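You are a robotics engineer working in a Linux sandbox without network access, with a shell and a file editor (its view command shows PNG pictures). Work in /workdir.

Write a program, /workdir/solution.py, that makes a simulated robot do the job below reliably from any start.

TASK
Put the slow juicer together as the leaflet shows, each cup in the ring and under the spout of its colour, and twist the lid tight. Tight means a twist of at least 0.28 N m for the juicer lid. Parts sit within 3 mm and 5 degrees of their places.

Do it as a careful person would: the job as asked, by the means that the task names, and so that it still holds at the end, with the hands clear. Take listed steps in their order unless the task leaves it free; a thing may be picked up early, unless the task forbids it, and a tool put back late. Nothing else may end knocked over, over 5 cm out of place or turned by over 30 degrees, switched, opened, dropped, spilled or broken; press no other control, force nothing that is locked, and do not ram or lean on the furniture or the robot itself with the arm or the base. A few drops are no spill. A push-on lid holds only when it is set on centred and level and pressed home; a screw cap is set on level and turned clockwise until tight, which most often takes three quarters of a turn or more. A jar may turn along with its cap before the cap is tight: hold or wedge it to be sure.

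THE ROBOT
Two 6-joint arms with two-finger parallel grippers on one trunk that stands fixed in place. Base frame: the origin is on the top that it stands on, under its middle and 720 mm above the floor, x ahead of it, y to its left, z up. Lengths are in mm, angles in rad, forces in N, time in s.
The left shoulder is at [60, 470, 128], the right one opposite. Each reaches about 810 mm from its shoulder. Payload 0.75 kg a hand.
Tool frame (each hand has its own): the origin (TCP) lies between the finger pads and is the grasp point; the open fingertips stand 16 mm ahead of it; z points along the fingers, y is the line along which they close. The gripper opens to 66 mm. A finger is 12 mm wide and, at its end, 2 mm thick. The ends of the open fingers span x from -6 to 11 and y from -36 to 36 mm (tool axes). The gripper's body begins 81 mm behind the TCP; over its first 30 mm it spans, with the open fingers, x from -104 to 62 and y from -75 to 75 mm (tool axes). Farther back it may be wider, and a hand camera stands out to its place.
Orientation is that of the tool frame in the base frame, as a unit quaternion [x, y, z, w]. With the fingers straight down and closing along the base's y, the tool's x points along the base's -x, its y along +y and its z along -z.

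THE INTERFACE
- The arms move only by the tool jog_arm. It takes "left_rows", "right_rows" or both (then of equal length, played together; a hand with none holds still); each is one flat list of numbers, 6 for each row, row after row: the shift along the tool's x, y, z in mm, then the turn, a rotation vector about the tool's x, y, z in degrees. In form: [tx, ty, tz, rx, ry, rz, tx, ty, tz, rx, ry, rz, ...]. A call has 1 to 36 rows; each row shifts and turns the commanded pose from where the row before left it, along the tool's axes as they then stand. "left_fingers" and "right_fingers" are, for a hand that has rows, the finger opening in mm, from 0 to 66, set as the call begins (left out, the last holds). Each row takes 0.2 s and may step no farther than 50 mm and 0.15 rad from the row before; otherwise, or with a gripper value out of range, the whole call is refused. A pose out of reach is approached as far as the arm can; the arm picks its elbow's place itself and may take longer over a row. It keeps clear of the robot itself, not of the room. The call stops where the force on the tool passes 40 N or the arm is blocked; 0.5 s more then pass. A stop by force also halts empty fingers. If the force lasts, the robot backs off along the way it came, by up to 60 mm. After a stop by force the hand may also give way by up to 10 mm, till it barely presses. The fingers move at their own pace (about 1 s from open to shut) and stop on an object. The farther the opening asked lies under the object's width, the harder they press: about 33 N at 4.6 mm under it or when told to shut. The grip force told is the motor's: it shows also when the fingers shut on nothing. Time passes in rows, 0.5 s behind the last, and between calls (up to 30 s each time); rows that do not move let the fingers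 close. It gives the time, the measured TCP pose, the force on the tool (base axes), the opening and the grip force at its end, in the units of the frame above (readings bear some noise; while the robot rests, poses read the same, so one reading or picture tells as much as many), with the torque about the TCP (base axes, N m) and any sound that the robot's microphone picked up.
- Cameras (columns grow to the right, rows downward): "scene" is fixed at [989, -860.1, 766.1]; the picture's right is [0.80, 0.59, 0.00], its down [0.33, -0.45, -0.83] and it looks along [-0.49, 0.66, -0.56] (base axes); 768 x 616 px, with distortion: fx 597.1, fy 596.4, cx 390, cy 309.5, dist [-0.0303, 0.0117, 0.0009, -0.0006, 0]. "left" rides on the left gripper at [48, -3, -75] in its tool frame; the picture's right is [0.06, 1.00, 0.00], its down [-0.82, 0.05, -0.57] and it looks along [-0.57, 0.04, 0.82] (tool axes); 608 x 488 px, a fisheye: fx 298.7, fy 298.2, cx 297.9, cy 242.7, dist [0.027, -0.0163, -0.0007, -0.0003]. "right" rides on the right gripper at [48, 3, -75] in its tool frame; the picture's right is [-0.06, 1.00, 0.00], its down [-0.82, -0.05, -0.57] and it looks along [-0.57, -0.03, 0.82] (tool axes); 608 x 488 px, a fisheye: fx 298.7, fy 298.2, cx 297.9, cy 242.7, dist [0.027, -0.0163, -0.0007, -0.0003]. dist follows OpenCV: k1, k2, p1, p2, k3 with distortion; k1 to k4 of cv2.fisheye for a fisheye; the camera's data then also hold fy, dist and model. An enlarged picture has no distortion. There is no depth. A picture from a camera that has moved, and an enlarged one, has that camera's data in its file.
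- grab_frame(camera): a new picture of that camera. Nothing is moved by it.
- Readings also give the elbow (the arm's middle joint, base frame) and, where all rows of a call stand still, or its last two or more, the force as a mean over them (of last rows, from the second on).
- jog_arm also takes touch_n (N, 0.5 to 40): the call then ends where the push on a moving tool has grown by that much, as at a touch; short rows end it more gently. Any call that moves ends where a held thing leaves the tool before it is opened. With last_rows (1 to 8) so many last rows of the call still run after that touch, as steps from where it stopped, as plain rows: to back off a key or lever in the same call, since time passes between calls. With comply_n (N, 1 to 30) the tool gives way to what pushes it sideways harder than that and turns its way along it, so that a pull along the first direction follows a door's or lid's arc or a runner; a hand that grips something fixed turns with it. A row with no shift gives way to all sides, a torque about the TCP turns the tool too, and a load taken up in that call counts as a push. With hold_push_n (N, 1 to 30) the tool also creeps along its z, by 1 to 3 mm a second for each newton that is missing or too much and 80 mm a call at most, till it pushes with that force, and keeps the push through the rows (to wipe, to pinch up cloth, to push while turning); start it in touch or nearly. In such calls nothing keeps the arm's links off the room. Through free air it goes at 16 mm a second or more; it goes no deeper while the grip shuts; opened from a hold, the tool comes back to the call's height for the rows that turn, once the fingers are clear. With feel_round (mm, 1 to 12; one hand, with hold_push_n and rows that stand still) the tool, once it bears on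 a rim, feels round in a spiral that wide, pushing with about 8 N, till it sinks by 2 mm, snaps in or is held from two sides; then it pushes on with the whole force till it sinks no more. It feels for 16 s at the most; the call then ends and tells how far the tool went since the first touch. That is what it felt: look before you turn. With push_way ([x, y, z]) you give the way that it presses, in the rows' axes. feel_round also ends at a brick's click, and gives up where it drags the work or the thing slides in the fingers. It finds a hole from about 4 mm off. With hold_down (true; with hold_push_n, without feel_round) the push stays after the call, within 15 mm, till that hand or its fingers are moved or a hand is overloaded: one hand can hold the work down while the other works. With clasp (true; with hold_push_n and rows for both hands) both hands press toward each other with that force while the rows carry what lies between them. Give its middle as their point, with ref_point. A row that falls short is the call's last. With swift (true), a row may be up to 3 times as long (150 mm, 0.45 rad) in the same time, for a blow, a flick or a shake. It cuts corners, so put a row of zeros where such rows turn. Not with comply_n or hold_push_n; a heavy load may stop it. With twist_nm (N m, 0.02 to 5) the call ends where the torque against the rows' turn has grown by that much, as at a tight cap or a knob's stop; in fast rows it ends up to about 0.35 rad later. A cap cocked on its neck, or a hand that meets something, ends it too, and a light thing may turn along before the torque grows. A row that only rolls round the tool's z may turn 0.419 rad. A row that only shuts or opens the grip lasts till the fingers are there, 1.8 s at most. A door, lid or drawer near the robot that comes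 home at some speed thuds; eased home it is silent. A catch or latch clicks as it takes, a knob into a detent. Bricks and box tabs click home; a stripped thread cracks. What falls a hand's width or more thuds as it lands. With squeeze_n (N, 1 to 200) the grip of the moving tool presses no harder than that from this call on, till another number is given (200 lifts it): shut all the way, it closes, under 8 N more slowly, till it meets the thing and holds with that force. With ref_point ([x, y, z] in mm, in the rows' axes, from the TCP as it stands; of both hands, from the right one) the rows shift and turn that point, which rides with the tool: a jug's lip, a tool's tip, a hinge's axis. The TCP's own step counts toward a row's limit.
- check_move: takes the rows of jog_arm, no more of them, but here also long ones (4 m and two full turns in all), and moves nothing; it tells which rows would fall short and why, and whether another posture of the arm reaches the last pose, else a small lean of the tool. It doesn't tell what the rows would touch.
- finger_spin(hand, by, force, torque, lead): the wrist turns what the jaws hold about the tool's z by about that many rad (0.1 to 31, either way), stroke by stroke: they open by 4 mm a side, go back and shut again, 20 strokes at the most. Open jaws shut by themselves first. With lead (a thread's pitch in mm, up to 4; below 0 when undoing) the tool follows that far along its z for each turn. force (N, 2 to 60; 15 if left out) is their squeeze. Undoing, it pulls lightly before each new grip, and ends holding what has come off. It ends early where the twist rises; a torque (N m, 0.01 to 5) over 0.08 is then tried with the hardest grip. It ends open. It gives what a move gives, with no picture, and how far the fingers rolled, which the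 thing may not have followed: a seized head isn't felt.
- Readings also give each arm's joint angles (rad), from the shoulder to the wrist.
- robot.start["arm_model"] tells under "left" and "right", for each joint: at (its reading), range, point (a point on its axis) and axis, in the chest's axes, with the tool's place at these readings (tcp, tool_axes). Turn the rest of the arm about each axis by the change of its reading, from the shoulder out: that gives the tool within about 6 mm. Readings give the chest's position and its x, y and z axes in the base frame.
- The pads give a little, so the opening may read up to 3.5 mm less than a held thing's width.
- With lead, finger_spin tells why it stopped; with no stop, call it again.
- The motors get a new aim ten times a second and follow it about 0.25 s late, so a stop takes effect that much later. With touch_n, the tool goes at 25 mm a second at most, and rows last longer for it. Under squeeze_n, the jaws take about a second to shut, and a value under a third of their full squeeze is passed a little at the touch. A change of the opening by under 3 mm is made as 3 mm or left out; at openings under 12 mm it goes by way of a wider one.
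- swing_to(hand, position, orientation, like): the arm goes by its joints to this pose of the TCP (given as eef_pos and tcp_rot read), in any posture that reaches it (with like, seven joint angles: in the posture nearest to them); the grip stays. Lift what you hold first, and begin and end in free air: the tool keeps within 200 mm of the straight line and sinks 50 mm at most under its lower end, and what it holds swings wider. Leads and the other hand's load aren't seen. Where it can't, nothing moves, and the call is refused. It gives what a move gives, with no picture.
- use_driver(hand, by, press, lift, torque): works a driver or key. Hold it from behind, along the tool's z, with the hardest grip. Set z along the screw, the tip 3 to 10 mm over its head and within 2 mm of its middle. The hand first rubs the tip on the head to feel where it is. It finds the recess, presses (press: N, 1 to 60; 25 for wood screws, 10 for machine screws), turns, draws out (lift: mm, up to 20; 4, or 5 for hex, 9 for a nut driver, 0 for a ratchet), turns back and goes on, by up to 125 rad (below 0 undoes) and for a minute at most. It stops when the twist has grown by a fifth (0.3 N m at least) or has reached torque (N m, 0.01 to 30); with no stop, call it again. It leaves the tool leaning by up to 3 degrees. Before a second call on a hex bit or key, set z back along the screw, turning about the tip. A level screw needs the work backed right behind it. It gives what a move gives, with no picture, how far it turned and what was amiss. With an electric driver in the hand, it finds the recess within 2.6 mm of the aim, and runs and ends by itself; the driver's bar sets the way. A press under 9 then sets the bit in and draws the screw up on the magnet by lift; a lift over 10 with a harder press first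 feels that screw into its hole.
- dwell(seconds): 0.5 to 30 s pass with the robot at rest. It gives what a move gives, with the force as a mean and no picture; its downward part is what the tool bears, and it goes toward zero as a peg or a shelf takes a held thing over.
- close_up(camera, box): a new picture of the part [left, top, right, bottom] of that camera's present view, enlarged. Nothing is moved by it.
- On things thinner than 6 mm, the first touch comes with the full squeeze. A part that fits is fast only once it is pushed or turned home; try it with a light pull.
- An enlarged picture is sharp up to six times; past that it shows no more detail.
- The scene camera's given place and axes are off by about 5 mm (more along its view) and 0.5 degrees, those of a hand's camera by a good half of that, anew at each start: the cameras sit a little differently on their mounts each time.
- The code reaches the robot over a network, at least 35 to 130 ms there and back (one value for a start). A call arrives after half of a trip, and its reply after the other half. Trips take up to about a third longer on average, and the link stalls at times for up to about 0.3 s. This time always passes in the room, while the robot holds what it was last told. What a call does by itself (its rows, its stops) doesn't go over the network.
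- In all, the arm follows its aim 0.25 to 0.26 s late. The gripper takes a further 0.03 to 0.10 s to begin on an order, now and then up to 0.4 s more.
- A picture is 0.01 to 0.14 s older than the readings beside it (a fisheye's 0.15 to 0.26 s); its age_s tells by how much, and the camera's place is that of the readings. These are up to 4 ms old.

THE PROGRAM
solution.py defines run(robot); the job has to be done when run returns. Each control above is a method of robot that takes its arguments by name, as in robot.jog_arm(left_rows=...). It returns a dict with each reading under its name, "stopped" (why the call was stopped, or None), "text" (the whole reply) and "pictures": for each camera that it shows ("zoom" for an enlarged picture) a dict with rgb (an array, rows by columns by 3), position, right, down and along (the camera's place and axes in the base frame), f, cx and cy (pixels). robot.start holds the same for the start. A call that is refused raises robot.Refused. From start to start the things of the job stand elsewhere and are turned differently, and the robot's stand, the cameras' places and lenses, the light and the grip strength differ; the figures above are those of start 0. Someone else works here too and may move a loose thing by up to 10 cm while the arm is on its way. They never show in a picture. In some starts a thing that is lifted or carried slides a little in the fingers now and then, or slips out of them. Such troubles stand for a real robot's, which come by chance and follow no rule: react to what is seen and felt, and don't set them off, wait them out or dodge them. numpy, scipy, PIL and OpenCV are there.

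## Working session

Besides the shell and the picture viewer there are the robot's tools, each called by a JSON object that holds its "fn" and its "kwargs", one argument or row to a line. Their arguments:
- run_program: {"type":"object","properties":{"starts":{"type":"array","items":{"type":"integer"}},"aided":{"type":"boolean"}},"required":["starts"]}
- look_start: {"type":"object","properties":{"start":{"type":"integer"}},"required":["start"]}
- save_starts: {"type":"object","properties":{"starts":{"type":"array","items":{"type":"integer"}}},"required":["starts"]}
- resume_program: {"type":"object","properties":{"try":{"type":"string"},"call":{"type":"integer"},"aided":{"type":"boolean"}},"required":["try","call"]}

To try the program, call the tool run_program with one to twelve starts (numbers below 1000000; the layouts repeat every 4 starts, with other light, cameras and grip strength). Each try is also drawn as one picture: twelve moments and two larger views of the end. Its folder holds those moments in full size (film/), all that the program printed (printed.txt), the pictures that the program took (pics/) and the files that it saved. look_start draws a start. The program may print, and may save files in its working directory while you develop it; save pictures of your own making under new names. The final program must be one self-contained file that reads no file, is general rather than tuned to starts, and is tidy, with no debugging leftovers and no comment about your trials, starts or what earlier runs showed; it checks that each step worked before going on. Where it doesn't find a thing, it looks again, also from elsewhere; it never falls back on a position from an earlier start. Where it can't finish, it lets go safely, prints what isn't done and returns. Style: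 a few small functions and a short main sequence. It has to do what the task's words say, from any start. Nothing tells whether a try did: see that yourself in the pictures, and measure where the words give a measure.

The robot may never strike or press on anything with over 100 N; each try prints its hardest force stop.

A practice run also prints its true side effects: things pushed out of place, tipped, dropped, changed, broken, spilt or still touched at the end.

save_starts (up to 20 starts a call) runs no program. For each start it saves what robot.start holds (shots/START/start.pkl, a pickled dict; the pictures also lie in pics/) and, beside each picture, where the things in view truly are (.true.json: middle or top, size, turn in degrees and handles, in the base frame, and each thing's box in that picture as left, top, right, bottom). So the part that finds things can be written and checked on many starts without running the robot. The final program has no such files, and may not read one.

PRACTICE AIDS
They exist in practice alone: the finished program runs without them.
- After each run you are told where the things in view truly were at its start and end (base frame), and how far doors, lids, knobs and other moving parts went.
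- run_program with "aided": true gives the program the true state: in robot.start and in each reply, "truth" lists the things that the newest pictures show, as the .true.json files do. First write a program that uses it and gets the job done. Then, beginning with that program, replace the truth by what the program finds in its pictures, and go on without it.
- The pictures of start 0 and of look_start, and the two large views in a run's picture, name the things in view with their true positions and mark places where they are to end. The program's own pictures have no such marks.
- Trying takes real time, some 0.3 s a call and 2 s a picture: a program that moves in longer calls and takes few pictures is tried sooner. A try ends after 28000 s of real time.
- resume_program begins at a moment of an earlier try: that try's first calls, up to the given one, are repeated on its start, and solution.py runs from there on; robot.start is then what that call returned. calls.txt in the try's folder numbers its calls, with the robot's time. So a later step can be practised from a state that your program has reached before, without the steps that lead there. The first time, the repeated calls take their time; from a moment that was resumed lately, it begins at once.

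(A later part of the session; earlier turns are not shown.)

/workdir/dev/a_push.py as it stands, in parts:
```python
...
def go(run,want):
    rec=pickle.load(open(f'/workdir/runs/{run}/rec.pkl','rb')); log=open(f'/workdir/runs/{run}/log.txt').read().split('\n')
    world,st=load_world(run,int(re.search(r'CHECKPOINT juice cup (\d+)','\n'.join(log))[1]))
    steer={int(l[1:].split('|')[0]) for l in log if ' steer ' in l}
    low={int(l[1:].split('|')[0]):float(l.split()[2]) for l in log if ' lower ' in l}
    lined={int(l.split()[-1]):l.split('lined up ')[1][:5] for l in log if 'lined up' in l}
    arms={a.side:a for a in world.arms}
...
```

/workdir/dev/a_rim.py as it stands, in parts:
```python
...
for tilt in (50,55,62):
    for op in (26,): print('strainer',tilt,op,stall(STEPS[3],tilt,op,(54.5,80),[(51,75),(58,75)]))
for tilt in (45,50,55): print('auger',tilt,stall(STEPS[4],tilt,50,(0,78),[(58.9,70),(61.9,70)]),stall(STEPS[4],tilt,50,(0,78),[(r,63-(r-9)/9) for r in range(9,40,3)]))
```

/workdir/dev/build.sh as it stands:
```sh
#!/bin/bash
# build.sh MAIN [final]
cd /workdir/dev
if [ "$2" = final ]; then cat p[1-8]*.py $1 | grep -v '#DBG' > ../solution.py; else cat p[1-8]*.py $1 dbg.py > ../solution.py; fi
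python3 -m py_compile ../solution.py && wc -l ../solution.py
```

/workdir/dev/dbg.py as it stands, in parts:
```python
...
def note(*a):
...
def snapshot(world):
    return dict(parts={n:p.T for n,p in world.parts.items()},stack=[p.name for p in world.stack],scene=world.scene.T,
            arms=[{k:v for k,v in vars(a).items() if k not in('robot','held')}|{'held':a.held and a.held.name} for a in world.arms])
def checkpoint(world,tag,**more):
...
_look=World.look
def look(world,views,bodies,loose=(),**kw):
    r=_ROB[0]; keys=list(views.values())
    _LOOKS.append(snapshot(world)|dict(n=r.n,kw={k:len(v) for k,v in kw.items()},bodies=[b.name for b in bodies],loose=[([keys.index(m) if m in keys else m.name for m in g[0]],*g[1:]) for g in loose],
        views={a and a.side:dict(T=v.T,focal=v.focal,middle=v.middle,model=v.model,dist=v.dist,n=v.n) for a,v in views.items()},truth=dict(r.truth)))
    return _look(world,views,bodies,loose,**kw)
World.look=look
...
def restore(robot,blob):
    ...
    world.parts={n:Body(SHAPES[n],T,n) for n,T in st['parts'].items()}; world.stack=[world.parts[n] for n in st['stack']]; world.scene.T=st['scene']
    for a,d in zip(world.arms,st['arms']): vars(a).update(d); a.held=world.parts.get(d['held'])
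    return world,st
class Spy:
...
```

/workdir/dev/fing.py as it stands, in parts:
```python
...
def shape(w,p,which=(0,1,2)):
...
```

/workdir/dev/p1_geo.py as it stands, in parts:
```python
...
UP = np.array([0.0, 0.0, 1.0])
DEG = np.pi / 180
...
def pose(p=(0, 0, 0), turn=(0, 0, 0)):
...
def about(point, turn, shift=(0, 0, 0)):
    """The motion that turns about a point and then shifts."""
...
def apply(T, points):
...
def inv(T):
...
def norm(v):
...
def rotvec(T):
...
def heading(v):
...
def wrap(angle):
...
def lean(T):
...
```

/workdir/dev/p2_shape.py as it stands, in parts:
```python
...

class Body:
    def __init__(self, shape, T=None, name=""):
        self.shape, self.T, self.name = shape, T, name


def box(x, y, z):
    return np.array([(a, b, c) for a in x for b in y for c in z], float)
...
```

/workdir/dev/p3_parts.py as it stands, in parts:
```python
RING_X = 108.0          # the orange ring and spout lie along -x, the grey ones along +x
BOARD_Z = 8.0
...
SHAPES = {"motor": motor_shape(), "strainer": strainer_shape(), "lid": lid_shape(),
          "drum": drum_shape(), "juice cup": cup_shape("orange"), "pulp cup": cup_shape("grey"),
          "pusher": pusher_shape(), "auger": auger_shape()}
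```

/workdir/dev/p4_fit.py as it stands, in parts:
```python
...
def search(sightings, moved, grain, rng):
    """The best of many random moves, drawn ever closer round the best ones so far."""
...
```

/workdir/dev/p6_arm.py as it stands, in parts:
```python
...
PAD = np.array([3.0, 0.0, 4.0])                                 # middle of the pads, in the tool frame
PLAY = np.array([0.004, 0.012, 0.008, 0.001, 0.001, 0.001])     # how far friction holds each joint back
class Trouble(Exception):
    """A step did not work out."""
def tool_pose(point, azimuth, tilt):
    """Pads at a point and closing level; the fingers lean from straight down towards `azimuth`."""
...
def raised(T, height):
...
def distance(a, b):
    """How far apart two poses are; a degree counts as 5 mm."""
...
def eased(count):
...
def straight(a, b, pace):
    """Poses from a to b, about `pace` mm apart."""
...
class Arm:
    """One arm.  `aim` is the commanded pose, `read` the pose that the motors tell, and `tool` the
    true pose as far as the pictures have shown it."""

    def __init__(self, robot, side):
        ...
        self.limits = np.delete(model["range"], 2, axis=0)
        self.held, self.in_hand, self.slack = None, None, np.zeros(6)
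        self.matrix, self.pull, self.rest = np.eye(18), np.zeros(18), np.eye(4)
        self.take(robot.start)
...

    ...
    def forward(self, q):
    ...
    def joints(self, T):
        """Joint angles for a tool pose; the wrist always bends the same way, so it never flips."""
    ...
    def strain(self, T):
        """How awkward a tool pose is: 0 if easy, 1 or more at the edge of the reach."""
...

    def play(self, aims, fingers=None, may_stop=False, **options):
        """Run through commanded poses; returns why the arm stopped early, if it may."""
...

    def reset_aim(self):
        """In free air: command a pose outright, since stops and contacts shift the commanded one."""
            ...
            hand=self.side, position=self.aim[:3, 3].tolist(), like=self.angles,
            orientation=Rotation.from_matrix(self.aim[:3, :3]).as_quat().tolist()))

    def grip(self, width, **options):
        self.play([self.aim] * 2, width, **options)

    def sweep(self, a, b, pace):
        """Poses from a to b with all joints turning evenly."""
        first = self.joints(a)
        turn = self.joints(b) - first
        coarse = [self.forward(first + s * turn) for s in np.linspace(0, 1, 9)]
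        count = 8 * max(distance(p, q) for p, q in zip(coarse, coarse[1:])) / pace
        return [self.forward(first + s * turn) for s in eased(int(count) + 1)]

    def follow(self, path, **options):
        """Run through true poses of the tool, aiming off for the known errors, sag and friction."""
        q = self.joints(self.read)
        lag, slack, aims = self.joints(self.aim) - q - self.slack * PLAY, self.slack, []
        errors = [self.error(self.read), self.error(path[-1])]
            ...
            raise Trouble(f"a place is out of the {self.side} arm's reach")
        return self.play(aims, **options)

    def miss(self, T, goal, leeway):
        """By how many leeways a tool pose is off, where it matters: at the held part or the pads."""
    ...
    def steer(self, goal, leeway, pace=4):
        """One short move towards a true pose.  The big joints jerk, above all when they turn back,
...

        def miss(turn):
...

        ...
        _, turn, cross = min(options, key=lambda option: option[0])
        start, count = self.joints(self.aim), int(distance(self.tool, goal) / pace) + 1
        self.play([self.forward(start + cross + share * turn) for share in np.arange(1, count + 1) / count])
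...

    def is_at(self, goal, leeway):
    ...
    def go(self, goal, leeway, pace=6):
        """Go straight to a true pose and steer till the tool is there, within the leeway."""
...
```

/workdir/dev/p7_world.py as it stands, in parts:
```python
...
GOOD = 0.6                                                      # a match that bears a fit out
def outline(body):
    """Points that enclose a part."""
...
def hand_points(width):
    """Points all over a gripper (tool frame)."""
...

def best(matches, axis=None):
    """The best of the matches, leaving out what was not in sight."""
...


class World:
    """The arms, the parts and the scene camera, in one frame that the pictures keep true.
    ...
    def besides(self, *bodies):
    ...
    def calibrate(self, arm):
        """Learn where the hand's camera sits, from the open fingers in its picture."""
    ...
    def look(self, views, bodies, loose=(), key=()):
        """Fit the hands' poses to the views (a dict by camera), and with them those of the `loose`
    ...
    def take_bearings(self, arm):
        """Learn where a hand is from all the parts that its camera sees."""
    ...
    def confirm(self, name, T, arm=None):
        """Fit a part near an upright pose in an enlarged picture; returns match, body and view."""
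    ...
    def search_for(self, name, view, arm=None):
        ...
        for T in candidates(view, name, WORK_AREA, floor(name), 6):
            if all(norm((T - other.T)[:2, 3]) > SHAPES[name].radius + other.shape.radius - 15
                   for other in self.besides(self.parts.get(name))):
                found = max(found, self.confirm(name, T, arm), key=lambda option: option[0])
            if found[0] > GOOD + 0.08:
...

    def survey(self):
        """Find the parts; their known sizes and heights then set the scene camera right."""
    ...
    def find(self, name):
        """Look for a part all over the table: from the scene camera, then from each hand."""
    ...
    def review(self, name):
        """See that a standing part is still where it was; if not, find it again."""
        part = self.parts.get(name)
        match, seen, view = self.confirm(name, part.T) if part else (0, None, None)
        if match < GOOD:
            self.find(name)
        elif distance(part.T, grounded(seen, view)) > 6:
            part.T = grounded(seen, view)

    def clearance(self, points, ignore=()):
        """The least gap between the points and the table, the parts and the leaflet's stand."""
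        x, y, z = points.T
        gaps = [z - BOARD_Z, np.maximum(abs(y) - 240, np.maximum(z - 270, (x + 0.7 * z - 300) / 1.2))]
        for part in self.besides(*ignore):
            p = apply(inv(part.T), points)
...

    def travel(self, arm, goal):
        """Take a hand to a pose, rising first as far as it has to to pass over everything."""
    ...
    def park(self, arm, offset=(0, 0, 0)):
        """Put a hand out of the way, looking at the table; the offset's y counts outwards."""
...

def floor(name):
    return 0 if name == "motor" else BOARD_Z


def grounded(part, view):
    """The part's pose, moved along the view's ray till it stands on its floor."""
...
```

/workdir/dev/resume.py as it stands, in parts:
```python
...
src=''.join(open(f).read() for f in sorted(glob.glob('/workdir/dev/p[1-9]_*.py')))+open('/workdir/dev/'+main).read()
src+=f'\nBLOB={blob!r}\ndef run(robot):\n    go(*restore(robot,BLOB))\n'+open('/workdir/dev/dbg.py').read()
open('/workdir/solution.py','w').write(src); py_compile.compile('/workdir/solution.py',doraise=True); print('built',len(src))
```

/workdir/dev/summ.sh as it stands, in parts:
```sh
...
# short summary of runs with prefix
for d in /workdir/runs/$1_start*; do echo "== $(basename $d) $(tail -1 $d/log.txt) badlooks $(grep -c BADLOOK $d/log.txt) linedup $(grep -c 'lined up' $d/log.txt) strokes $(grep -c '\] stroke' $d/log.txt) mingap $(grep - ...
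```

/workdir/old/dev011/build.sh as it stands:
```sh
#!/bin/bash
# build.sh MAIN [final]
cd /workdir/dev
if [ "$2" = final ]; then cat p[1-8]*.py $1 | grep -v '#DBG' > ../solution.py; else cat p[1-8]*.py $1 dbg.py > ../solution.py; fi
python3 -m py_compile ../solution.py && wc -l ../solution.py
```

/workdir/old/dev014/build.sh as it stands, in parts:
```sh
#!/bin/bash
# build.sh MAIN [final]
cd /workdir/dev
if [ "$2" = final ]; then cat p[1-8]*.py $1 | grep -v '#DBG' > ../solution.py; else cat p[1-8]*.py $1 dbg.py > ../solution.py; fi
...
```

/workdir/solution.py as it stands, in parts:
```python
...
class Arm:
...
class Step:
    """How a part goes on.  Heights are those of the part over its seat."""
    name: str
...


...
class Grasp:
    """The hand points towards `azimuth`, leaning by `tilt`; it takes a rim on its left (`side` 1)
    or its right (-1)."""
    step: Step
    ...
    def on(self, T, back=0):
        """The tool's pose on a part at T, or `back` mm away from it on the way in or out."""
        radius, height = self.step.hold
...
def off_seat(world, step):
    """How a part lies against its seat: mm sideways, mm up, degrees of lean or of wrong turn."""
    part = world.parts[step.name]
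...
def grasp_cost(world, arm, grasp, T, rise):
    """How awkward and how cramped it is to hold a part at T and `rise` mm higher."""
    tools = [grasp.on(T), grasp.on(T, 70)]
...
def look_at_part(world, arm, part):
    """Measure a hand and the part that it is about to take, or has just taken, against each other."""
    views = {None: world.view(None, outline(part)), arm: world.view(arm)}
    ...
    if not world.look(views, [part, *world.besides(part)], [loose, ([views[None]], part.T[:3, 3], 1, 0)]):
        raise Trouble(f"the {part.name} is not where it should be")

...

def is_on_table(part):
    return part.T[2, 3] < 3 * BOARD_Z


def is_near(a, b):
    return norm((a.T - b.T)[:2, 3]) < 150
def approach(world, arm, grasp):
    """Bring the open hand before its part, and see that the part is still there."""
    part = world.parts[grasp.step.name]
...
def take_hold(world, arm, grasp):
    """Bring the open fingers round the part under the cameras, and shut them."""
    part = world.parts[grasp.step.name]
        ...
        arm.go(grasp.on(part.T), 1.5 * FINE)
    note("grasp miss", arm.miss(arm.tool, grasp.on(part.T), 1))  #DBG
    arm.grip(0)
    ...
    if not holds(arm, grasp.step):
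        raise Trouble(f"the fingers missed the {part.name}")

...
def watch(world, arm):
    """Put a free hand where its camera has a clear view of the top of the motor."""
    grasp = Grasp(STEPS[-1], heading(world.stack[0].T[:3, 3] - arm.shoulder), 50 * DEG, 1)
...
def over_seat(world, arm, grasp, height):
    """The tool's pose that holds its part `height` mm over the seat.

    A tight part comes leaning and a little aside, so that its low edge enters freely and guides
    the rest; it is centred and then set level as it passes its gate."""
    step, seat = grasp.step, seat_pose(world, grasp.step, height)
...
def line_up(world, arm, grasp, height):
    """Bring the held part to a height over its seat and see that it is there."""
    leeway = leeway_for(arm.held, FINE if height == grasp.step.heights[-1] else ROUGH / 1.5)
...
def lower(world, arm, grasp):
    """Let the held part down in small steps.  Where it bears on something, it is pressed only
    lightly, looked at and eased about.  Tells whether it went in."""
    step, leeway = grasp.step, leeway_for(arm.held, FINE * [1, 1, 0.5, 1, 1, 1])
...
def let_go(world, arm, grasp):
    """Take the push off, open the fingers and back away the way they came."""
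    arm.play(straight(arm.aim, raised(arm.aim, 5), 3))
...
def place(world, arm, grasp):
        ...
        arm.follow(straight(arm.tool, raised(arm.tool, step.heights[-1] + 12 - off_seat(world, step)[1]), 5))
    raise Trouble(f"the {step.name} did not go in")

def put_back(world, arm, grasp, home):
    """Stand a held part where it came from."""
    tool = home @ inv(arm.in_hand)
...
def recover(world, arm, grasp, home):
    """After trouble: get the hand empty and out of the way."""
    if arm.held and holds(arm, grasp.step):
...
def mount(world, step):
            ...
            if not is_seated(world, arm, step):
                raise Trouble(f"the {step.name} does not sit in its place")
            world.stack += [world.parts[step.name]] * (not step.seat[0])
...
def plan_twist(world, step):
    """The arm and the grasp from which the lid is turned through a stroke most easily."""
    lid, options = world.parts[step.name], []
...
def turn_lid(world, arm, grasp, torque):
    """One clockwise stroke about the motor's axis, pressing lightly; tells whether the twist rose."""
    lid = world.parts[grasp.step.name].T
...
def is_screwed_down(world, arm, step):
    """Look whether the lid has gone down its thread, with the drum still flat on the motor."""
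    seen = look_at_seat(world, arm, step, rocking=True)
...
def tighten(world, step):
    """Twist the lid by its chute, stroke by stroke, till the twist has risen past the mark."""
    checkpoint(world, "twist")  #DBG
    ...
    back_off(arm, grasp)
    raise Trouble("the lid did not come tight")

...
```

View /workdir/tmp/a.png

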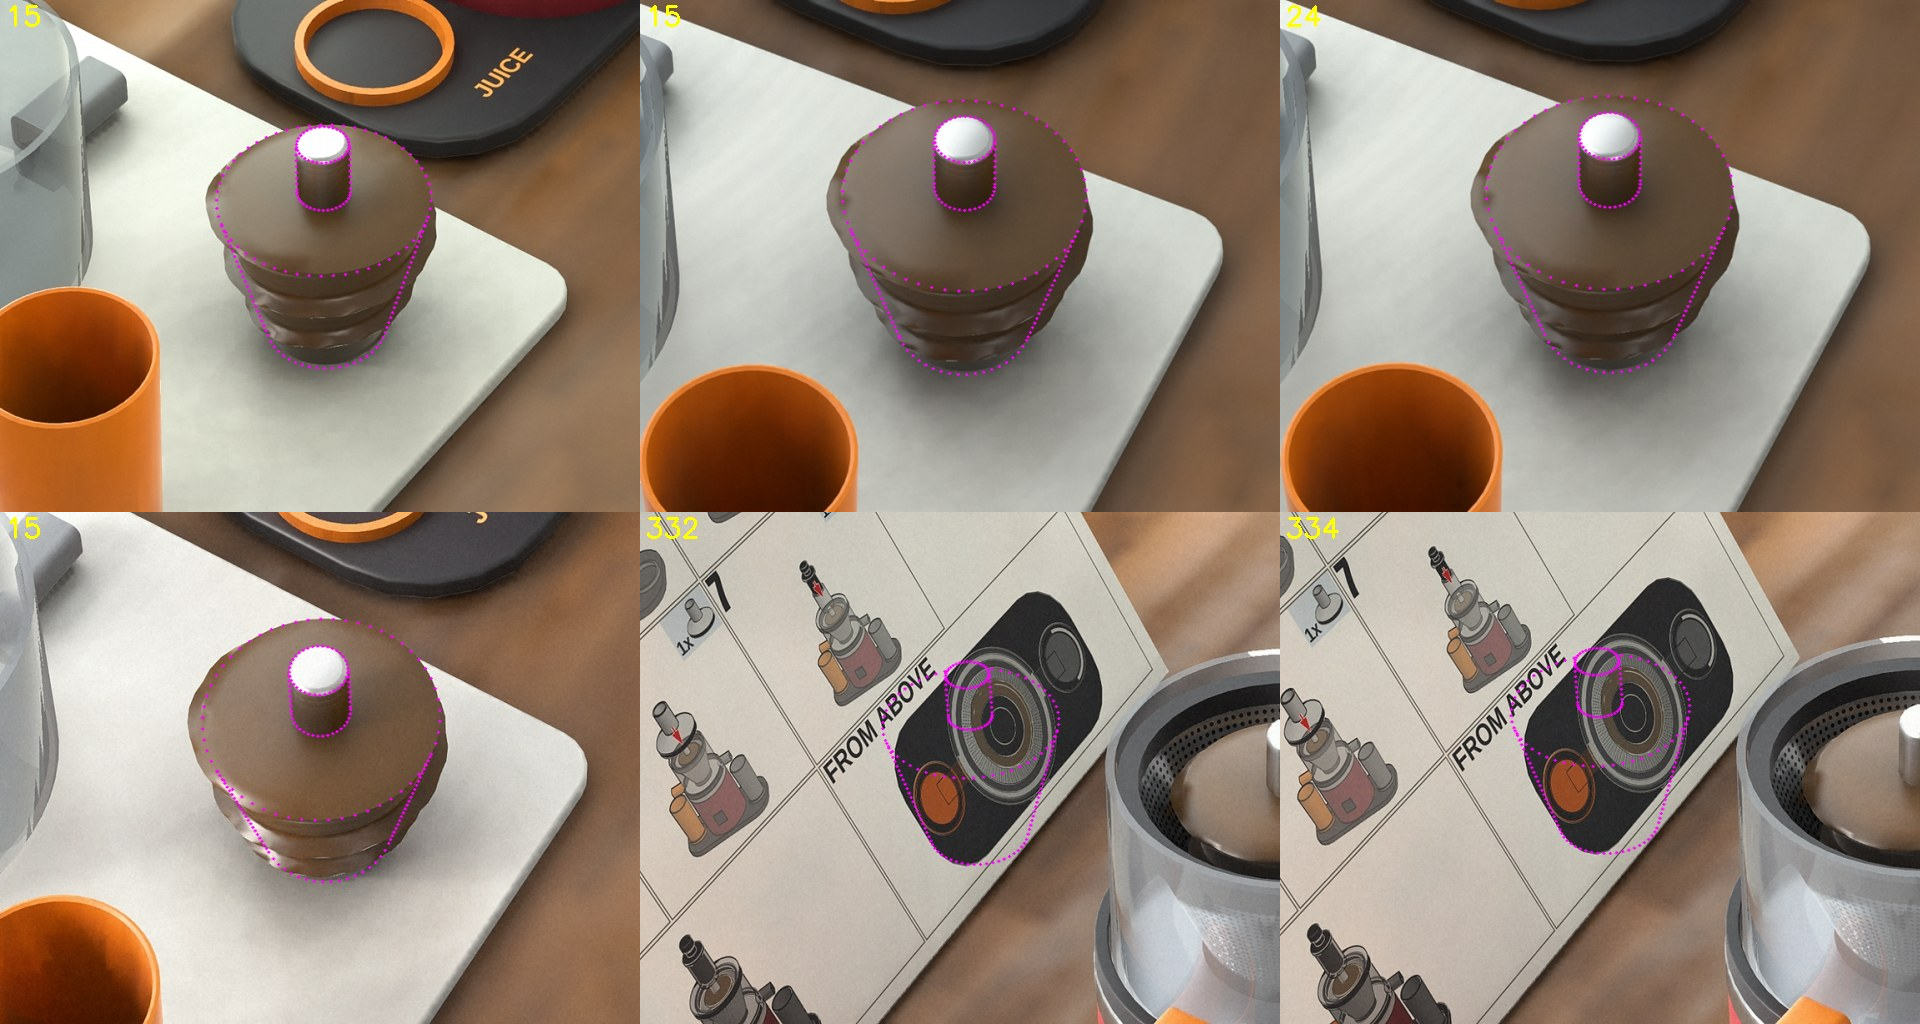

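```bash
cd /workdir && mkdir -p old/v020 && cp dev/p[1-8]_*.py dev/m1.py old/v020/ && python3 - <<'E'
import re
def sub(f,a,b,n=1):
    s=open(f).read(); assert s.count(a)>=1,(f,a); assert n==0 or s.count(a)==n,(f,a,s.count(a)); open(f,'w').write(s.replace(a,b))
f='dev/p6_arm.py'
sub(f,'''    """One arm.  `aim` is the commanded pose, `read` the pose that the motors tell, and `tool` the
    true pose as far as the pictures have shown it."""''','''    """One arm.  `aim` is the commanded pose, `read` the pose that the motors tell, and `tool` the
    true pose as far as the pictures have shown it.  `sag` is the joints' lag in free air."""''')
sub(f,'''        self.held, self.in_hand, self.slack = None, None, np.zeros(6)
''','''        self.grasp, self.held, self.in_hand = None, None, None
        self.slack, self.sag = np.zeros(6), np.zeros(6)
''')
sub(f,'''    def play(self, aims''','''    def lag(self):
        """How far the joints trail their command, apart from their play."""
        return self.joints(self.aim) - self.joints(self.read) - self.slack * PLAY

    def eased_aim(self, push):
        """The commanded joints, taken back till they lie no more than `push` mm beyond an obstacle."""
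        load = self.lag() - self.sag
        beyond = distance(self.read, self.forward(self.joints(self.read) + load))
        return self.joints(self.aim) - load * (1 - push / max(beyond, push))

    def play(self, aims''')
sub(f,'''            orientation=Rotation.from_matrix(self.aim[:3, :3]).as_quat().tolist()))

    def grip(self, width, **options):
        self.play([self.aim] * 2, width, **options)
''','''            orientation=Rotation.from_matrix(self.aim[:3, :3]).as_quat().tolist()))
        self.sag = self.lag()

    def relax(self):
        """Take all push off what the hand bears on."""
        self.play(straight(self.aim, self.forward(self.joints(self.read) + self.sag), 4))
        self.slack = np.zeros(6)

    def shut(self):
        self.play([self.aim] * 2, 0)

    def open(self, width):
        self.held = None
        self.play([self.aim] * 2, width)
        self.sag = self.lag()
''')
sub(f,'''        lag, slack, aims = self.joints(self.aim) - q - self.slack * PLAY, self.slack, []''','''        lag, slack, aims = self.eased_aim(4) - q - self.slack * PLAY, self.slack, []''')
sub(f,'''        return self.play(aims, **options)
''','''        stopped = self.play(aims, **options)
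        self.sag = self.lag()
        return stopped
''')
sub(f,"start, count = self.joints(self.aim), int(","start, count = self.eased_aim(14), int(")

f='dev/p7_world.py'
sub(f,'''def best(matches''','''def leaflet_gap(points):
    """How far the points are from the leaflet and its stand, which lean in front of the trunk."""
    x, y, z = np.transpose(points)
    return np.maximum(abs(y) - 240, np.maximum(z - 270, (x + 0.7 * z - 300) / 1.2))


def best(matches''')
sub(f,'''        x, y, z = points.T
        gaps = [z - BOARD_Z, np.maximum(abs(y) - 240, np.maximum(z - 270, (x + 0.7 * z - 300) / 1.2))]
''','''        gaps = [points[:, 2] - BOARD_Z, leaflet_gap(points)]
''')
sub(f,'''            if all(norm((T - other.T)[:2, 3]) > SHAPES[name].radius + other.shape.radius - 15
                   for other in self.besides(self.parts.get(name))):
''','''            gaps = [norm((T - other.T)[:2, 3]) - other.shape.radius
                    for other in self.besides(self.parts.get(name))]
            if min([leaflet_gap(T[:3, 3]), *gaps]) > SHAPES[name].radius - 25:
''')
sub(f,'''        part = self.parts.get(name)
        match, seen, view = self.confirm(name, part.T) if part else (0, None, None)
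        if match < GOOD:
            self.find(name)
        elif distance(part.T, grounded(seen, view)) > 6:
            part.T = grounded(seen, view)
''','''        part = self.parts.get(name)
        if not (part and is_on_table(part) and self.confirm(name, part.T)[0] > GOOD):
            self.find(name)
''')
sub(f,'''def floor(name):''','''def is_on_table(part):
    return part.T[2, 3] < 3 * BOARD_Z


def floor(name):''')
f='dev/p2_shape.py'
sub(f,'''class Body:
    def __init__(self, shape, T=None, name=""):
        self.shape, self.T, self.name = shape, T, name
''','''class Body:
    """A shape at the pose T; `home` is where it last stood on the table."""

    def __init__(self, shape, T=None, name=""):
        self.shape, self.T, self.home, self.name = shape, T, T, name
''')
E
cat > dev/p8_job.py <<'E'
# ---------------------------------------------------------------- the job

ROUGH = np.array([2.5, 2.5, 4, 1.5, 1.5, 1.5])                  # leeways: mm and degrees
FINE = np.array([1.0, 1.0, 1.0, 0.7, 0.7, 0.5])
STROKE = 60 * DEG                                               # one turn of the hand at the lid
LID_TRAVEL = 4.0                                                # how far the thread draws the lid down


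@dataclass
class Step:
    """How a part goes on.  Heights are those of the part over its seat."""
    name: str
    base: str               # the part that it sits on
    seat: tuple             # where, in that one's frame
    hold: tuple             # radius and height at which the pads take it
    width: float            # how wide it is there
    opening: float
    tilts: tuple            # how far the hand may lean (degrees), the best first
    heights: tuple          # where it is lined up; it is brought in at the first
    gate: float             # where its tightest fit begins
    deep: float             # below this it is in and may be let go
    stop: float = 0         # it is lowered no farther than this
    dip: float = 0          # it enters with one edge first, leaning by this many degrees ...
    bias: float = 0         # ... and shifted by this much away from that edge
    feel: float = 0         # it is turned through this many degrees till it takes


STEPS = [
    Step("juice cup", "motor", (-RING_X, 0, 11.3), (0, 70), 54, 66, (30, 40, 50), (45, 15), 6, 3),
    Step("pulp cup", "motor", (RING_X, 0, 11.3), (0, 70), 54, 66, (30, 40, 50), (45, 15), 6, 3),
    Step("drum", "motor", (0, 0, 124.1), (60.4, 74), 3, 32, (42, 46), (80, 58, 18), 9.6, 2.5),
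    Step("strainer", "drum", (0, 0, 4), (54.5, 81), 6, 26, (55, 62), (110, 92, 25), 15, 12.5,
         stop=10.5, dip=3, bias=1.5),
    Step("auger", "motor", (0, 0, 139), (0, 78), 17, 50, (45, 50, 55), (100, 82, 43), 33, 6, feel=60),
    Step("lid", "drum", (0, 0, 78), (0, 64), 47, 66, (60, 70), (52, 16), 7, 3, dip=2, bias=-1.5),
    Step("pusher", "lid", (0, 0, 33), (0, 78), 30, 60, (65, 72, 80), (85, 63), 52, 35, dip=9, bias=1.5),
]


@dataclass
class Grasp:
    """The hand points towards `azimuth`, leaning by `tilt`; it takes a rim on its left (`side` 1)
    or its right (-1)."""
    step: Step
    azimuth: float
    tilt: float
    side: int

    def ahead(self):
        return np.array([np.cos(self.azimuth), np.sin(self.azimuth), 0])

    def across(self):
        return self.side * np.cross(UP, self.ahead())

    def on(self, T, back=0):
        """The tool's pose on a part at T, or `back` mm away from it on the way in or out."""
        radius, height = self.step.hold
        point = apply(T, height * UP) + radius * self.side * np.cross(T[:3, 2], self.ahead())
        tool = tool_pose(point, self.azimuth, self.tilt)
        return pose(back * (0.7 * UP - 0.3 * self.ahead() if radius else -tool[:3, 2])) @ tool

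    def turned(self, angle):
        return replace(self, azimuth=self.azimuth + angle)


def seat_pose(world, step, height=0):
    base = world.parts[step.base].T
    return pose(apply(base, step.seat) + height * UP, heading(base[:, 0]) * UP)


def off_seat(world, step):
    """How a part lies against its seat: mm sideways, mm up, degrees of lean or of wrong turn."""
    part = world.parts[step.name]
    T = inv(seat_pose(world, step)) @ part.T
    angle = norm(rotvec(T)) if part.shape.handed else lean(T)
    return norm(apply(T, part.shape.fit_height * UP)[:2]), T[2, 3], angle / DEG


def is_seated(world, step):
    return np.less(off_seat(world, step), (2.9, 3, 2.5)).all()


def arm_for(world, step):
    home = world.parts[step.name].home
    return min(world.arms, key=lambda arm: norm(home[:3, 3] - arm.shoulder))


def azimuths(arm, T):
    """The ways in which a hand might point at a part at T."""
    return heading(T[:3, 3] - arm.shoulder) + np.arange(-70, 71, 10) * DEG


def grasp_cost(world, arm, grasp, T, rise):
    """How awkward and how cramped it is to hold a part at T and `rise` mm higher."""
    tools = [grasp.on(T), grasp.on(T, 70)]
    points = np.concatenate([apply(tool, hand_points(grasp.step.opening)) for tool in tools])
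    gap = world.clearance(points, [world.parts[grasp.step.name], *world.stack[1:]])
    skew = wrap(grasp.azimuth - heading(T[:3, 3] - arm.shoulder))
    return (arm.strain(tools[0]) + arm.strain(raised(tools[0], rise))
            + max(0, 2 - gap / 12) ** 2 + 0.3 * skew ** 2)


def plan(world, arm, step):
    """The best pair of grasps: where the part stands, and where it goes."""
    part, seat, options = world.parts[step.name], seat_pose(world, step), []
    picks, puts = azimuths(arm, part.T), azimuths(arm, seat)
    if part.shape.handed:
        puts = picks + wrap(heading(seat[:, 0]) - heading(part.T[:, 0]))
    for tilt, side in product(np.array(step.tilts) * DEG, (1, -1) if step.hold[0] else (1,)):
        takes, gives = ([Grasp(step, azimuth, tilt, side) for azimuth in ways] for ways in (picks, puts))
        costs = np.add.outer([grasp_cost(world, arm, g, part.T, 80) for g in takes],
                             [max(grasp_cost(world, arm, g.turned(turn * DEG), seat, step.heights[0])
                                  for turn in {0, -step.feel}) for g in gives])
        costs += 0.2 * np.subtract.outer([arm.joints(g.on(part.T))[3] for g in takes],
                                         [arm.joints(g.on(seat))[3] for g in gives]) ** 2
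        costs += 1e6 * part.shape.handed * (1 - np.eye(len(picks)))
        i, j = np.unravel_index(costs.argmin(), costs.shape)
        options.append((costs[i, j] + 0.5 * tilt, takes[i], gives[j]))
    cost, take, give = min(options, key=lambda option: option[0])  #DBG
    note("PLAN", step.name, cost, arm.side, take.azimuth / DEG, give.azimuth / DEG, take.tilt / DEG, take.side)  #DBG
    return min(options, key=lambda option: option[0])[1:]


def look_at_part(world, arm, part):
    """Measure a hand and the part that it is about to take, or has just taken, against each other."""
    views = {None: world.view(None, outline(part)), arm: world.view(arm)}
    tilt = 0 if is_on_table(part) else 1
    loose = ([part], apply(arm.tool, PAD), 2, 3) if arm.held else (
        [part], part.T[:3, 3], np.array([2, 2, 1]), np.array([tilt, tilt, part.shape.handed]))
    if not world.look(views, [part, *world.besides(part)], [loose, ([views[None]], part.T[:3, 3], 1, 0)]):
        raise Trouble(f"the {part.name} is not where it should be")


def look_at_seat(world, arm, step, rocking=False):
    """Measure a part against what it goes on, in all the cameras that can see it; tells whether both
    were seen.  `rocking` allows for the whole stack leaning on the motor."""
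    part, helper, stack = world.parts[step.name], world.other(arm), world.stack
    around = np.r_[outline(part), outline(Body(part.shape, seat_pose(world, step, -25)))]
    views = {None: world.view(None, around)}
    if not step.seat[0]:
        views[helper] = world.view(helper, around)
    views[arm] = world.view(arm)
    loose = [([part], apply(arm.tool, PAD) if arm.held else part.T[:3, 3], 1.2, 1.5),
             ([views[None]], part.T[:3, 3], 1, 0)]
    if stack[1:]:
        loose.append((stack[1:], stack[1].T[:3, 3], np.array([0.4, 0.4, 0.1]), 0.15))
    if rocking:
        loose.insert(0, (stack[1:], stack[1].T[:3, 3], 0.7, np.array([1, 1, 0.3])))
    key = [part, world.parts[step.base]]
    seen = world.look(views, key + [p for p in world.besides(*key) if is_near(p, stack[0])], loose, key)
    note("  OFF", step.name, np.array(off_seat(world, step)), (part.T - seat_pose(world, step))[:2, 3])  #DBG
    return seen


def is_seen_at_seat(world, arm, step):
    """Look for a part that was let go at its seat: in it, or else where it was left."""
    part = world.parts[step.name]
    for T in (seat_pose(world, step), part.T):
        part.T = T
        if look_at_seat(world, arm, step):
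            return True
    return False


def is_near(a, b):
    return norm((a.T - b.T)[:2, 3]) < 150


def approach(world, arm, grasp):
    """Bring the open hand before its part, and see that the part is still there."""
    part = world.parts[grasp.step.name]
    arm.open(grasp.step.opening)
    world.travel(arm, raised(grasp.on(part.T, 65), 45 * is_on_table(part)))
    look_at_part(world, arm, part)
    arm.go(grasp.on(part.T, 65), ROUGH)


def take_hold(world, arm, grasp):
    """Bring the open fingers round the part under the cameras, and shut them."""
    part = world.parts[grasp.step.name]
    for _ in range(3):
        look_at_part(world, arm, part)
        if arm.is_at(grasp.on(part.T), 2 * FINE):
            break
        arm.grasp = grasp
        arm.go(grasp.on(part.T), 1.5 * FINE)
    note("grasp miss", arm.miss(arm.tool, grasp.on(part.T), 1))  #DBG
    arm.grasp = grasp
    if not arm.is_at(grasp.on(part.T), 2 * ROUGH):
        raise Trouble(f"the fingers did not get round the {part.name}")
    arm.shut()
    note("width", arm.width)  #DBG
    if not holds(arm):
        raise Trouble(f"the fingers missed the {part.name}")


def holds(arm):
    width = arm.grasp.step.width
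    return -2 < (arm.width - width) / (1 + width / 25) < 3


def pick(world, arm, grasp):
    part = world.parts[grasp.step.name]
    approach(world, arm, grasp)
    take_hold(world, arm, grasp)
    arm.held, arm.in_hand = part, inv(arm.tool) @ part.T
    arm.follow(straight(arm.tool, raised(arm.tool, 30), 5))
    look_at_part(world, arm, part)


def watch(world, arm):
    """Put a free hand where its camera has a clear view of the top of the motor."""
    grasp = Grasp(STEPS[-1], heading(world.stack[0].T[:3, 3] - arm.shoulder), 50 * DEG, 1)
    place = apply(world.stack[0].T, 320 * UP) - 175 * grasp.ahead()
    arm.open(66)
    world.travel(arm, tool_pose(place, grasp.azimuth, grasp.tilt))
    if arm.doubt > 2:
        world.take_bearings(arm)


def over_seat(world, arm, grasp, height):
    """The tool's pose that holds its part `height` mm over the seat.

    A tight part comes leaning and a little aside, so that its low edge enters freely and guides
    the rest; it is centred and then set level as it passes its gate."""
    step, seat = grasp.step, seat_pose(world, grasp.step, height)
    tool = seat @ inv(arm.in_hand)
    turn = 0 if arm.held.shape.handed else grasp.azimuth - heading(tool[:, 2])
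    dip = np.clip(height - step.gate + 1.5 + step.dip, 0, step.dip) * DEG
    bias = np.interp(height - step.gate, (-1, 2), (0, step.bias))
    return (about(apply(seat, arm.held.shape.fit_height * UP), dip * grasp.side * grasp.ahead(),
                  bias * grasp.across()) @ about(seat[:3, 3], turn * UP) @ tool)


def leeway_for(part, leeway):
    return leeway * [1, 1, 1, 1, 1, 1 if part.shape.handed else 6]


def line_up(world, arm, grasp, height):
    """Bring the held part to a height over its seat and see that it is there."""
    last = height == grasp.step.heights[-1]
    leeway = leeway_for(arm.held, FINE if last else ROUGH / 1.5)
    leeway[2] = 4
    for attempt in range(3):
        arm.go(over_seat(world, arm, grasp, height), leeway)
        if (arm.doubt > 1.2 or last and not attempt) and not look_at_seat(world, arm, grasp.step):
            raise Trouble(f"the {grasp.step.name} or its seat was lost from sight")
        if arm.is_at(over_seat(world, arm, grasp, height), 1.3 * leeway):
            return


def lower(world, arm, grasp):
    """Let the held part down in small steps.  Where it bears on something, it is pressed only
    lightly, looked at and eased about.  Tells whether it went in."""
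    step, leeway = grasp.step, leeway_for(arm.held, FINE)
    pressed, stalls = 0, 0
    for _ in range(70):
        height, stalled = off_seat(world, step)[1], pressed > 7
        note("   lower", height, pressed)  #DBG
        if stalled or height < step.stop:
            if not look_at_seat(world, arm, step):
                return False
            height, stalls = off_seat(world, step)[1], stalls + 1
            if height < step.deep and (height < step.stop + 3 or stalls > 2):
                return True
            if stalls > 3 + step.feel / 5:
                return False
            pressed -= 1
        drop = 0 if stalled else 2.5 if abs(height - step.gate) < 9 or height < 8 else 6
        goal, before = over_seat(world, arm, grasp, height - drop), arm.tool[2, 3]
        if stalled and step.feel and height > step.gate - 10:
            grasp = grasp.turned(-5 * DEG)
        elif stalled and stalls > 1:
            way = np.array([np.cos(2.4 * stalls), np.sin(2.4 * stalls), 0])
            goal = about(arm.held.T[:3, 3], (-1) ** stalls * DEG * UP, 1.2 * way) @ goal
        arm.steer(goal, leeway)
        sunk = before - arm.tool[2, 3]
        pressed = max(0, pressed + drop - sunk) * (0.5 if sunk > 1.5 else 1)
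    return False


def let_go(arm):
    """Take the push off, open the fingers and back away the way they came."""
    arm.relax()
    arm.open(arm.grasp.step.opening)
    back_off(arm)


def back_off(arm):
    grasp, arm.grasp = replace(arm.grasp, azimuth=heading(arm.tool[:, 2])), None
    away = (grasp.on(pose(), 70) - grasp.on(pose()))[:3, 3]
    arm.follow(straight(arm.tool, pose(away) @ arm.tool, 7))


def place(world, arm, grasp):
    step = grasp.step
    outward = pose(world.stack[0].T[:3, 0] * np.sign(step.seat[0]) * 20)
    world.travel(arm, outward @ over_seat(world, arm, grasp, step.heights[0]))
    if not look_at_seat(world, arm, step):
        raise Trouble(f"the {step.name} or its seat was lost from sight")
    arm.go(over_seat(world, arm, grasp, step.heights[0] - 8), ROUGH)
    for height in step.heights[1:-1]:
        line_up(world, arm, grasp, height)
    for _ in range(4):
        line_up(world, arm, grasp, step.heights[-1])
        checkpoint(world, "lined up " + step.name, arm=arm.side, grasp=vars(grasp) | {"step": step.name})  #DBG
        if lower(world, arm, grasp):
            return let_go(arm)
        arm.follow(straight(arm.tool, raised(arm.tool, step.heights[-1] + 12 - off_seat(world, step)[1]), 5))
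    raise Trouble(f"the {step.name} did not go in")


def mount(world, step):
    """Put a part in its place, from the table or from wherever an earlier attempt has left it."""
    checkpoint(world, step.name)  #DBG
    part = world.parts[step.name]
    if not (off_seat(world, step)[0] < 25 and is_seen_at_seat(world, arm_for(world, step), step)):
        world.review(step.name)
        part.home = part.T
    if not is_seated(world, step):
        arm = arm_for(world, step)
        take, give = plan(world, arm, step)
        if not step.seat[0]:
            watch(world, world.other(arm))
        pick(world, arm, take)
        place(world, arm, give)
        if not (is_seen_at_seat(world, arm, step) and is_seated(world, step)):
            raise Trouble(f"the {step.name} does not sit in its place")
    world.stack += [part] * (not step.seat[0])


def plan_twist(world, step):
    """The arm and the grasp from which the lid is turned through a stroke most easily."""
    lid, options = world.parts[step.name], []
    for arm, tilt in product(world.arms, np.arange(50, 71, 5) * DEG):
        grasp = Grasp(step, heading(lid.T[:3, 3] - arm.shoulder) + STROKE / 2, tilt, 1)
        cost = max(arm.strain(grasp.turned(-turn).on(lid.T, back))
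                   for turn in np.linspace(0, STROKE, 5) for back in (0, 65))
        options.append((cost + tilt, arm, grasp))
    return min(options, key=lambda option: option[0])[1:]


def turn_lid(world, arm, grasp, torque):
    """One clockwise stroke about the motor's axis, pressing lightly; tells whether the twist rose."""
    lid = world.parts[grasp.step.name].T
    axis = np.r_[world.stack[0].T[:2, 3], lid[2, 3]]
    upright = about(lid[:3, 3], np.cross(lid[:3, 2], UP), axis - lid[:3, 3]) @ arm.tool
    arm.follow(straight(arm.tool, raised(upright, -3), 2))
    path = [about(axis, -turn * UP) @ raised(upright, -4) for turn in np.linspace(0, STROKE, 31)[1:]]
    stopped = arm.follow(path, may_stop=True, twist_nm=torque)
    note("stroke", stopped, arm.miss(arm.tool, path[-1], 1))  #DBG
    arm.open(grasp.step.opening)
    return "torque grew" in (stopped or "")


def is_screwed_down(world, arm, step):
    """Look whether the lid has gone down its thread, with the drum still flat on the motor."""
    seen = look_at_seat(world, arm, step, rocking=True)
    aside, height, angle = off_seat(world, step)
    return seen and aside < 2 and height < -LID_TRAVEL + 1.5 and max(angle, lean(world.stack[1].T) / DEG) < 1.5


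def tighten(world, step):
    """Twist the lid by its chute, stroke by stroke, till the twist has risen past the mark."""
    checkpoint(world, "twist")  #DBG
    lid = world.parts[step.name]
    arm, grasp = plan_twist(world, step)
    watch(world, world.other(arm))
    arm.reset_aim()
    approach(world, arm, grasp)
    for torque in [0.45] * 7 + [0.32] * 5:
        take_hold(world, arm, grasp)
        stopped = turn_lid(world, arm, grasp, torque)
        if is_screwed_down(world, arm, step) and stopped:
            return back_off(arm)
        turned = wrap(heading(arm.tool[:, 2]) - grasp.azimuth)
        arm.follow([grasp.turned(share * turned).on(lid.T) for share in 1 - eased(15)])
    raise Trouble("the lid did not come tight")


def put_back(world, arm):
    """Stand a held part where it came from."""
    home, grasp = arm.held.home, arm.grasp
    tool = home @ inv(arm.in_hand)
    if not arm.held.shape.handed:
        azimuth = min(azimuths(arm, home),
                      key=lambda way: grasp_cost(world, arm, replace(grasp, azimuth=way), home, 40))
        tool = about(home[:3, 3], (azimuth - heading(tool[:, 2])) * UP) @ tool
    world.travel(arm, raised(tool, 40))
    world.take_bearings(arm)
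    arm.go(raised(tool, 15), ROUGH)
    for _ in range(9):
        arm.steer(pose((tool - arm.tool)[:3, 3] * [1, 1, 0] - 3 * UP) @ arm.tool, FINE)


def clear_hands(world):
    """Get both hands empty and out of the way, setting down what they hold."""
    for arm in sorted(world.arms, key=lambda arm: not arm.grasp):
        if arm.held and holds(arm):
            put_back(world, arm)
        if arm.grasp:
            let_go(arm)
        world.park(arm)


def recover(world):
    """After trouble: clear the hands and see where they and the juicer are."""
    clear_hands(world)
    motor = world.stack[0]
    before, riders = motor.T, [world.parts[step.name] for step in STEPS if is_seated(world, step)]
    world.review("motor")
    for part in riders:
        part.T = motor.T @ inv(before) @ part.T
    for arm in world.arms:
        world.take_bearings(arm)


def persist(world, action, step):
    """Do a step, in several attempts if need be."""
    for attempt in range(6):
        try:
            if attempt:
                recover(world)
            return action(world, step)
        except Trouble as trouble:
            print("trouble:", trouble)
            note("TROUBLE", trouble)  #DBG
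            checkpoint(world, "trouble", step=step.name)  #DBG
    raise Trouble("six attempts failed")


def get_ready(world):
    for arm in world.arms:
        world.park(arm)
        world.calibrate(arm)
    world.survey()
    for arm in world.arms:
        world.take_bearings(arm)
    for name in SHAPES:
        if name not in world.parts:
            world.find(name)
    world.stack.append(world.parts["motor"])


E
cat > dev/m1.py <<'E'
def run(robot):
    world = World(robot)
    get_ready(world)
    for step in STEPS:
        persist(world, mount, step)
        if step.name == "lid":
            persist(world, tighten, step)
    clear_hands(world)
    print("done")
E
python3 - <<'E'
f='/workdir/dev/dbg.py'; s=open(f).read()
s=s.replace("return dict(parts={n:p.T for n,p in world.parts.items()},","return dict(parts={n:p.T for n,p in world.parts.items()},homes={n:p.home for n,p in world.parts.items()},")
s=s.replace("not in('robot','held')}|{'held':a.held and a.held.name}","not in('robot','held','grasp')}|{'held':a.held and a.held.name,'grasp':a.grasp and vars(a.grasp)|{'step':a.grasp.step.name}}")
s=s.replace("""vars(a).update(d); a.held=world.parts.get(d['held'])
    return world,st""","""
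        vars(a).update(d); a.held=world.parts.get(d['held']); a.grasp=mkgrasp(d.get('grasp'))
        if 'sag' not in d: a.sag=a.lag()
    for n,T in st.get('homes',{}).items(): world.parts[n].home=T
    return world,st
def mkgrasp(g): return g and Grasp(**g|{'step':[s for s in STEPS if s.name==g['step']][0]})""")
s=s.replace("def look(world,views,bodies,loose=(),**kw):","def look(world,views,bodies,loose=(),key=()):").replace("kw={k:len(v) for k,v in kw.items()}","kw={'key':len(key)}").replace("return _look(world,views,bodies,loose,**kw)","return _look(world,views,bodies,loose,key)")
open(f,'w').write(s)
E
python3 - <<'E'
import pickle,re,glob,numpy as np
# base part's best match in seat looks of run 020
base={'juice cup':'motor','pulp cup':'motor','drum':'motor','strainer':'drum','auger':'motor','lid':'drum','pusher':'lid'}
for d in sorted(glob.glob('/workdir/runs/020_start*')):
    L=open(d+'/log.txt').read().split('\n'); out={}
    for a,b in zip(L,L[1:]):
        if ' OFF ' in b and ' look ' in a:
            name=re.search(r'look (\D+) s:',a)[1]
            out.setdefault(name,[]).append(re.search(r's:\S+',a)[0])
    print(d[-1],{k:v[0] for k,v in out.items() if k in('strainer','lid','pusher')})
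E
```

```text
0 {'strainer': 's:92/81,75,99,89|r:90/80,74,96,82|l:78/88', 'lid': 's:88/70,72,83,93,76|r:77/82,79,73,40,82,86|l:59/', 'pusher': 's:76/57,88,75,36|r:74/65,69,87,82,78,50|l:64/'}
1 {'strainer': 's:92/84,82,61,93|r:88/75,67,96,78|l:89/'}
2 {}
3 {'strainer': 's:91/80,74,95,74|r:87/75,62,96,82|l:88/81', 'lid': 's:84/68,82,79,64,70|r:75/86,84,75,93,84,84|l:62/', 'pusher': 's:82/46,82,75,80,62|r:64/58,62,88,77,73,70|l:71/'}
4 {'strainer': 's:92/86,79,88,96|r:75/67,59,87,62|l:78/87'}
6 {}
7 {'strainer': 's:93/83,75,90,88|r:88/80,74,96,76|l:76/74', 'lid': 's:91/73,81,80,91,79|r:75/82,79,74,99,78,76|l:52/', 'pusher': 's:78/73,80,71,90,32|r:70/54,71,81,76,73,53|l:64/'}
8 {'strainer': 's:91/85,77,84,89|r:91/78,64,91,79|l:69/85'}
```

```bash
cd /workdir && python3 - <<'E'
def sub(f,a,b,n=1):
    s=open(f).read(); assert s.count(a)==n,(f,a,s.count(a)); open(f,'w').write(s.replace(a,b))
f='dev/p8_job.py'
sub(f,'''    for _ in range(9):
        arm.steer(pose((tool - arm.tool)[:3, 3] * [1, 1, 0] - 3 * UP) @ arm.tool, FINE)
''','''    arm.follow(straight(arm.tool, raised(tool, -7), 3))
''')
sub(f,'''    motor = world.stack[0]
    before, riders = motor.T, [world.parts[step.name] for step in STEPS if is_seated(world, step)]
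    world.review("motor")
    for part in riders:
        part.T = motor.T @ inv(before) @ part.T
''','''    if not is_seated(world, STEPS[0]):
        world.review("motor")
''')
E
dev/build.sh m1.py && python3 -m pyflakes solution.py 2>/dev/null | head
```

```text
1564 ../solution.py
```

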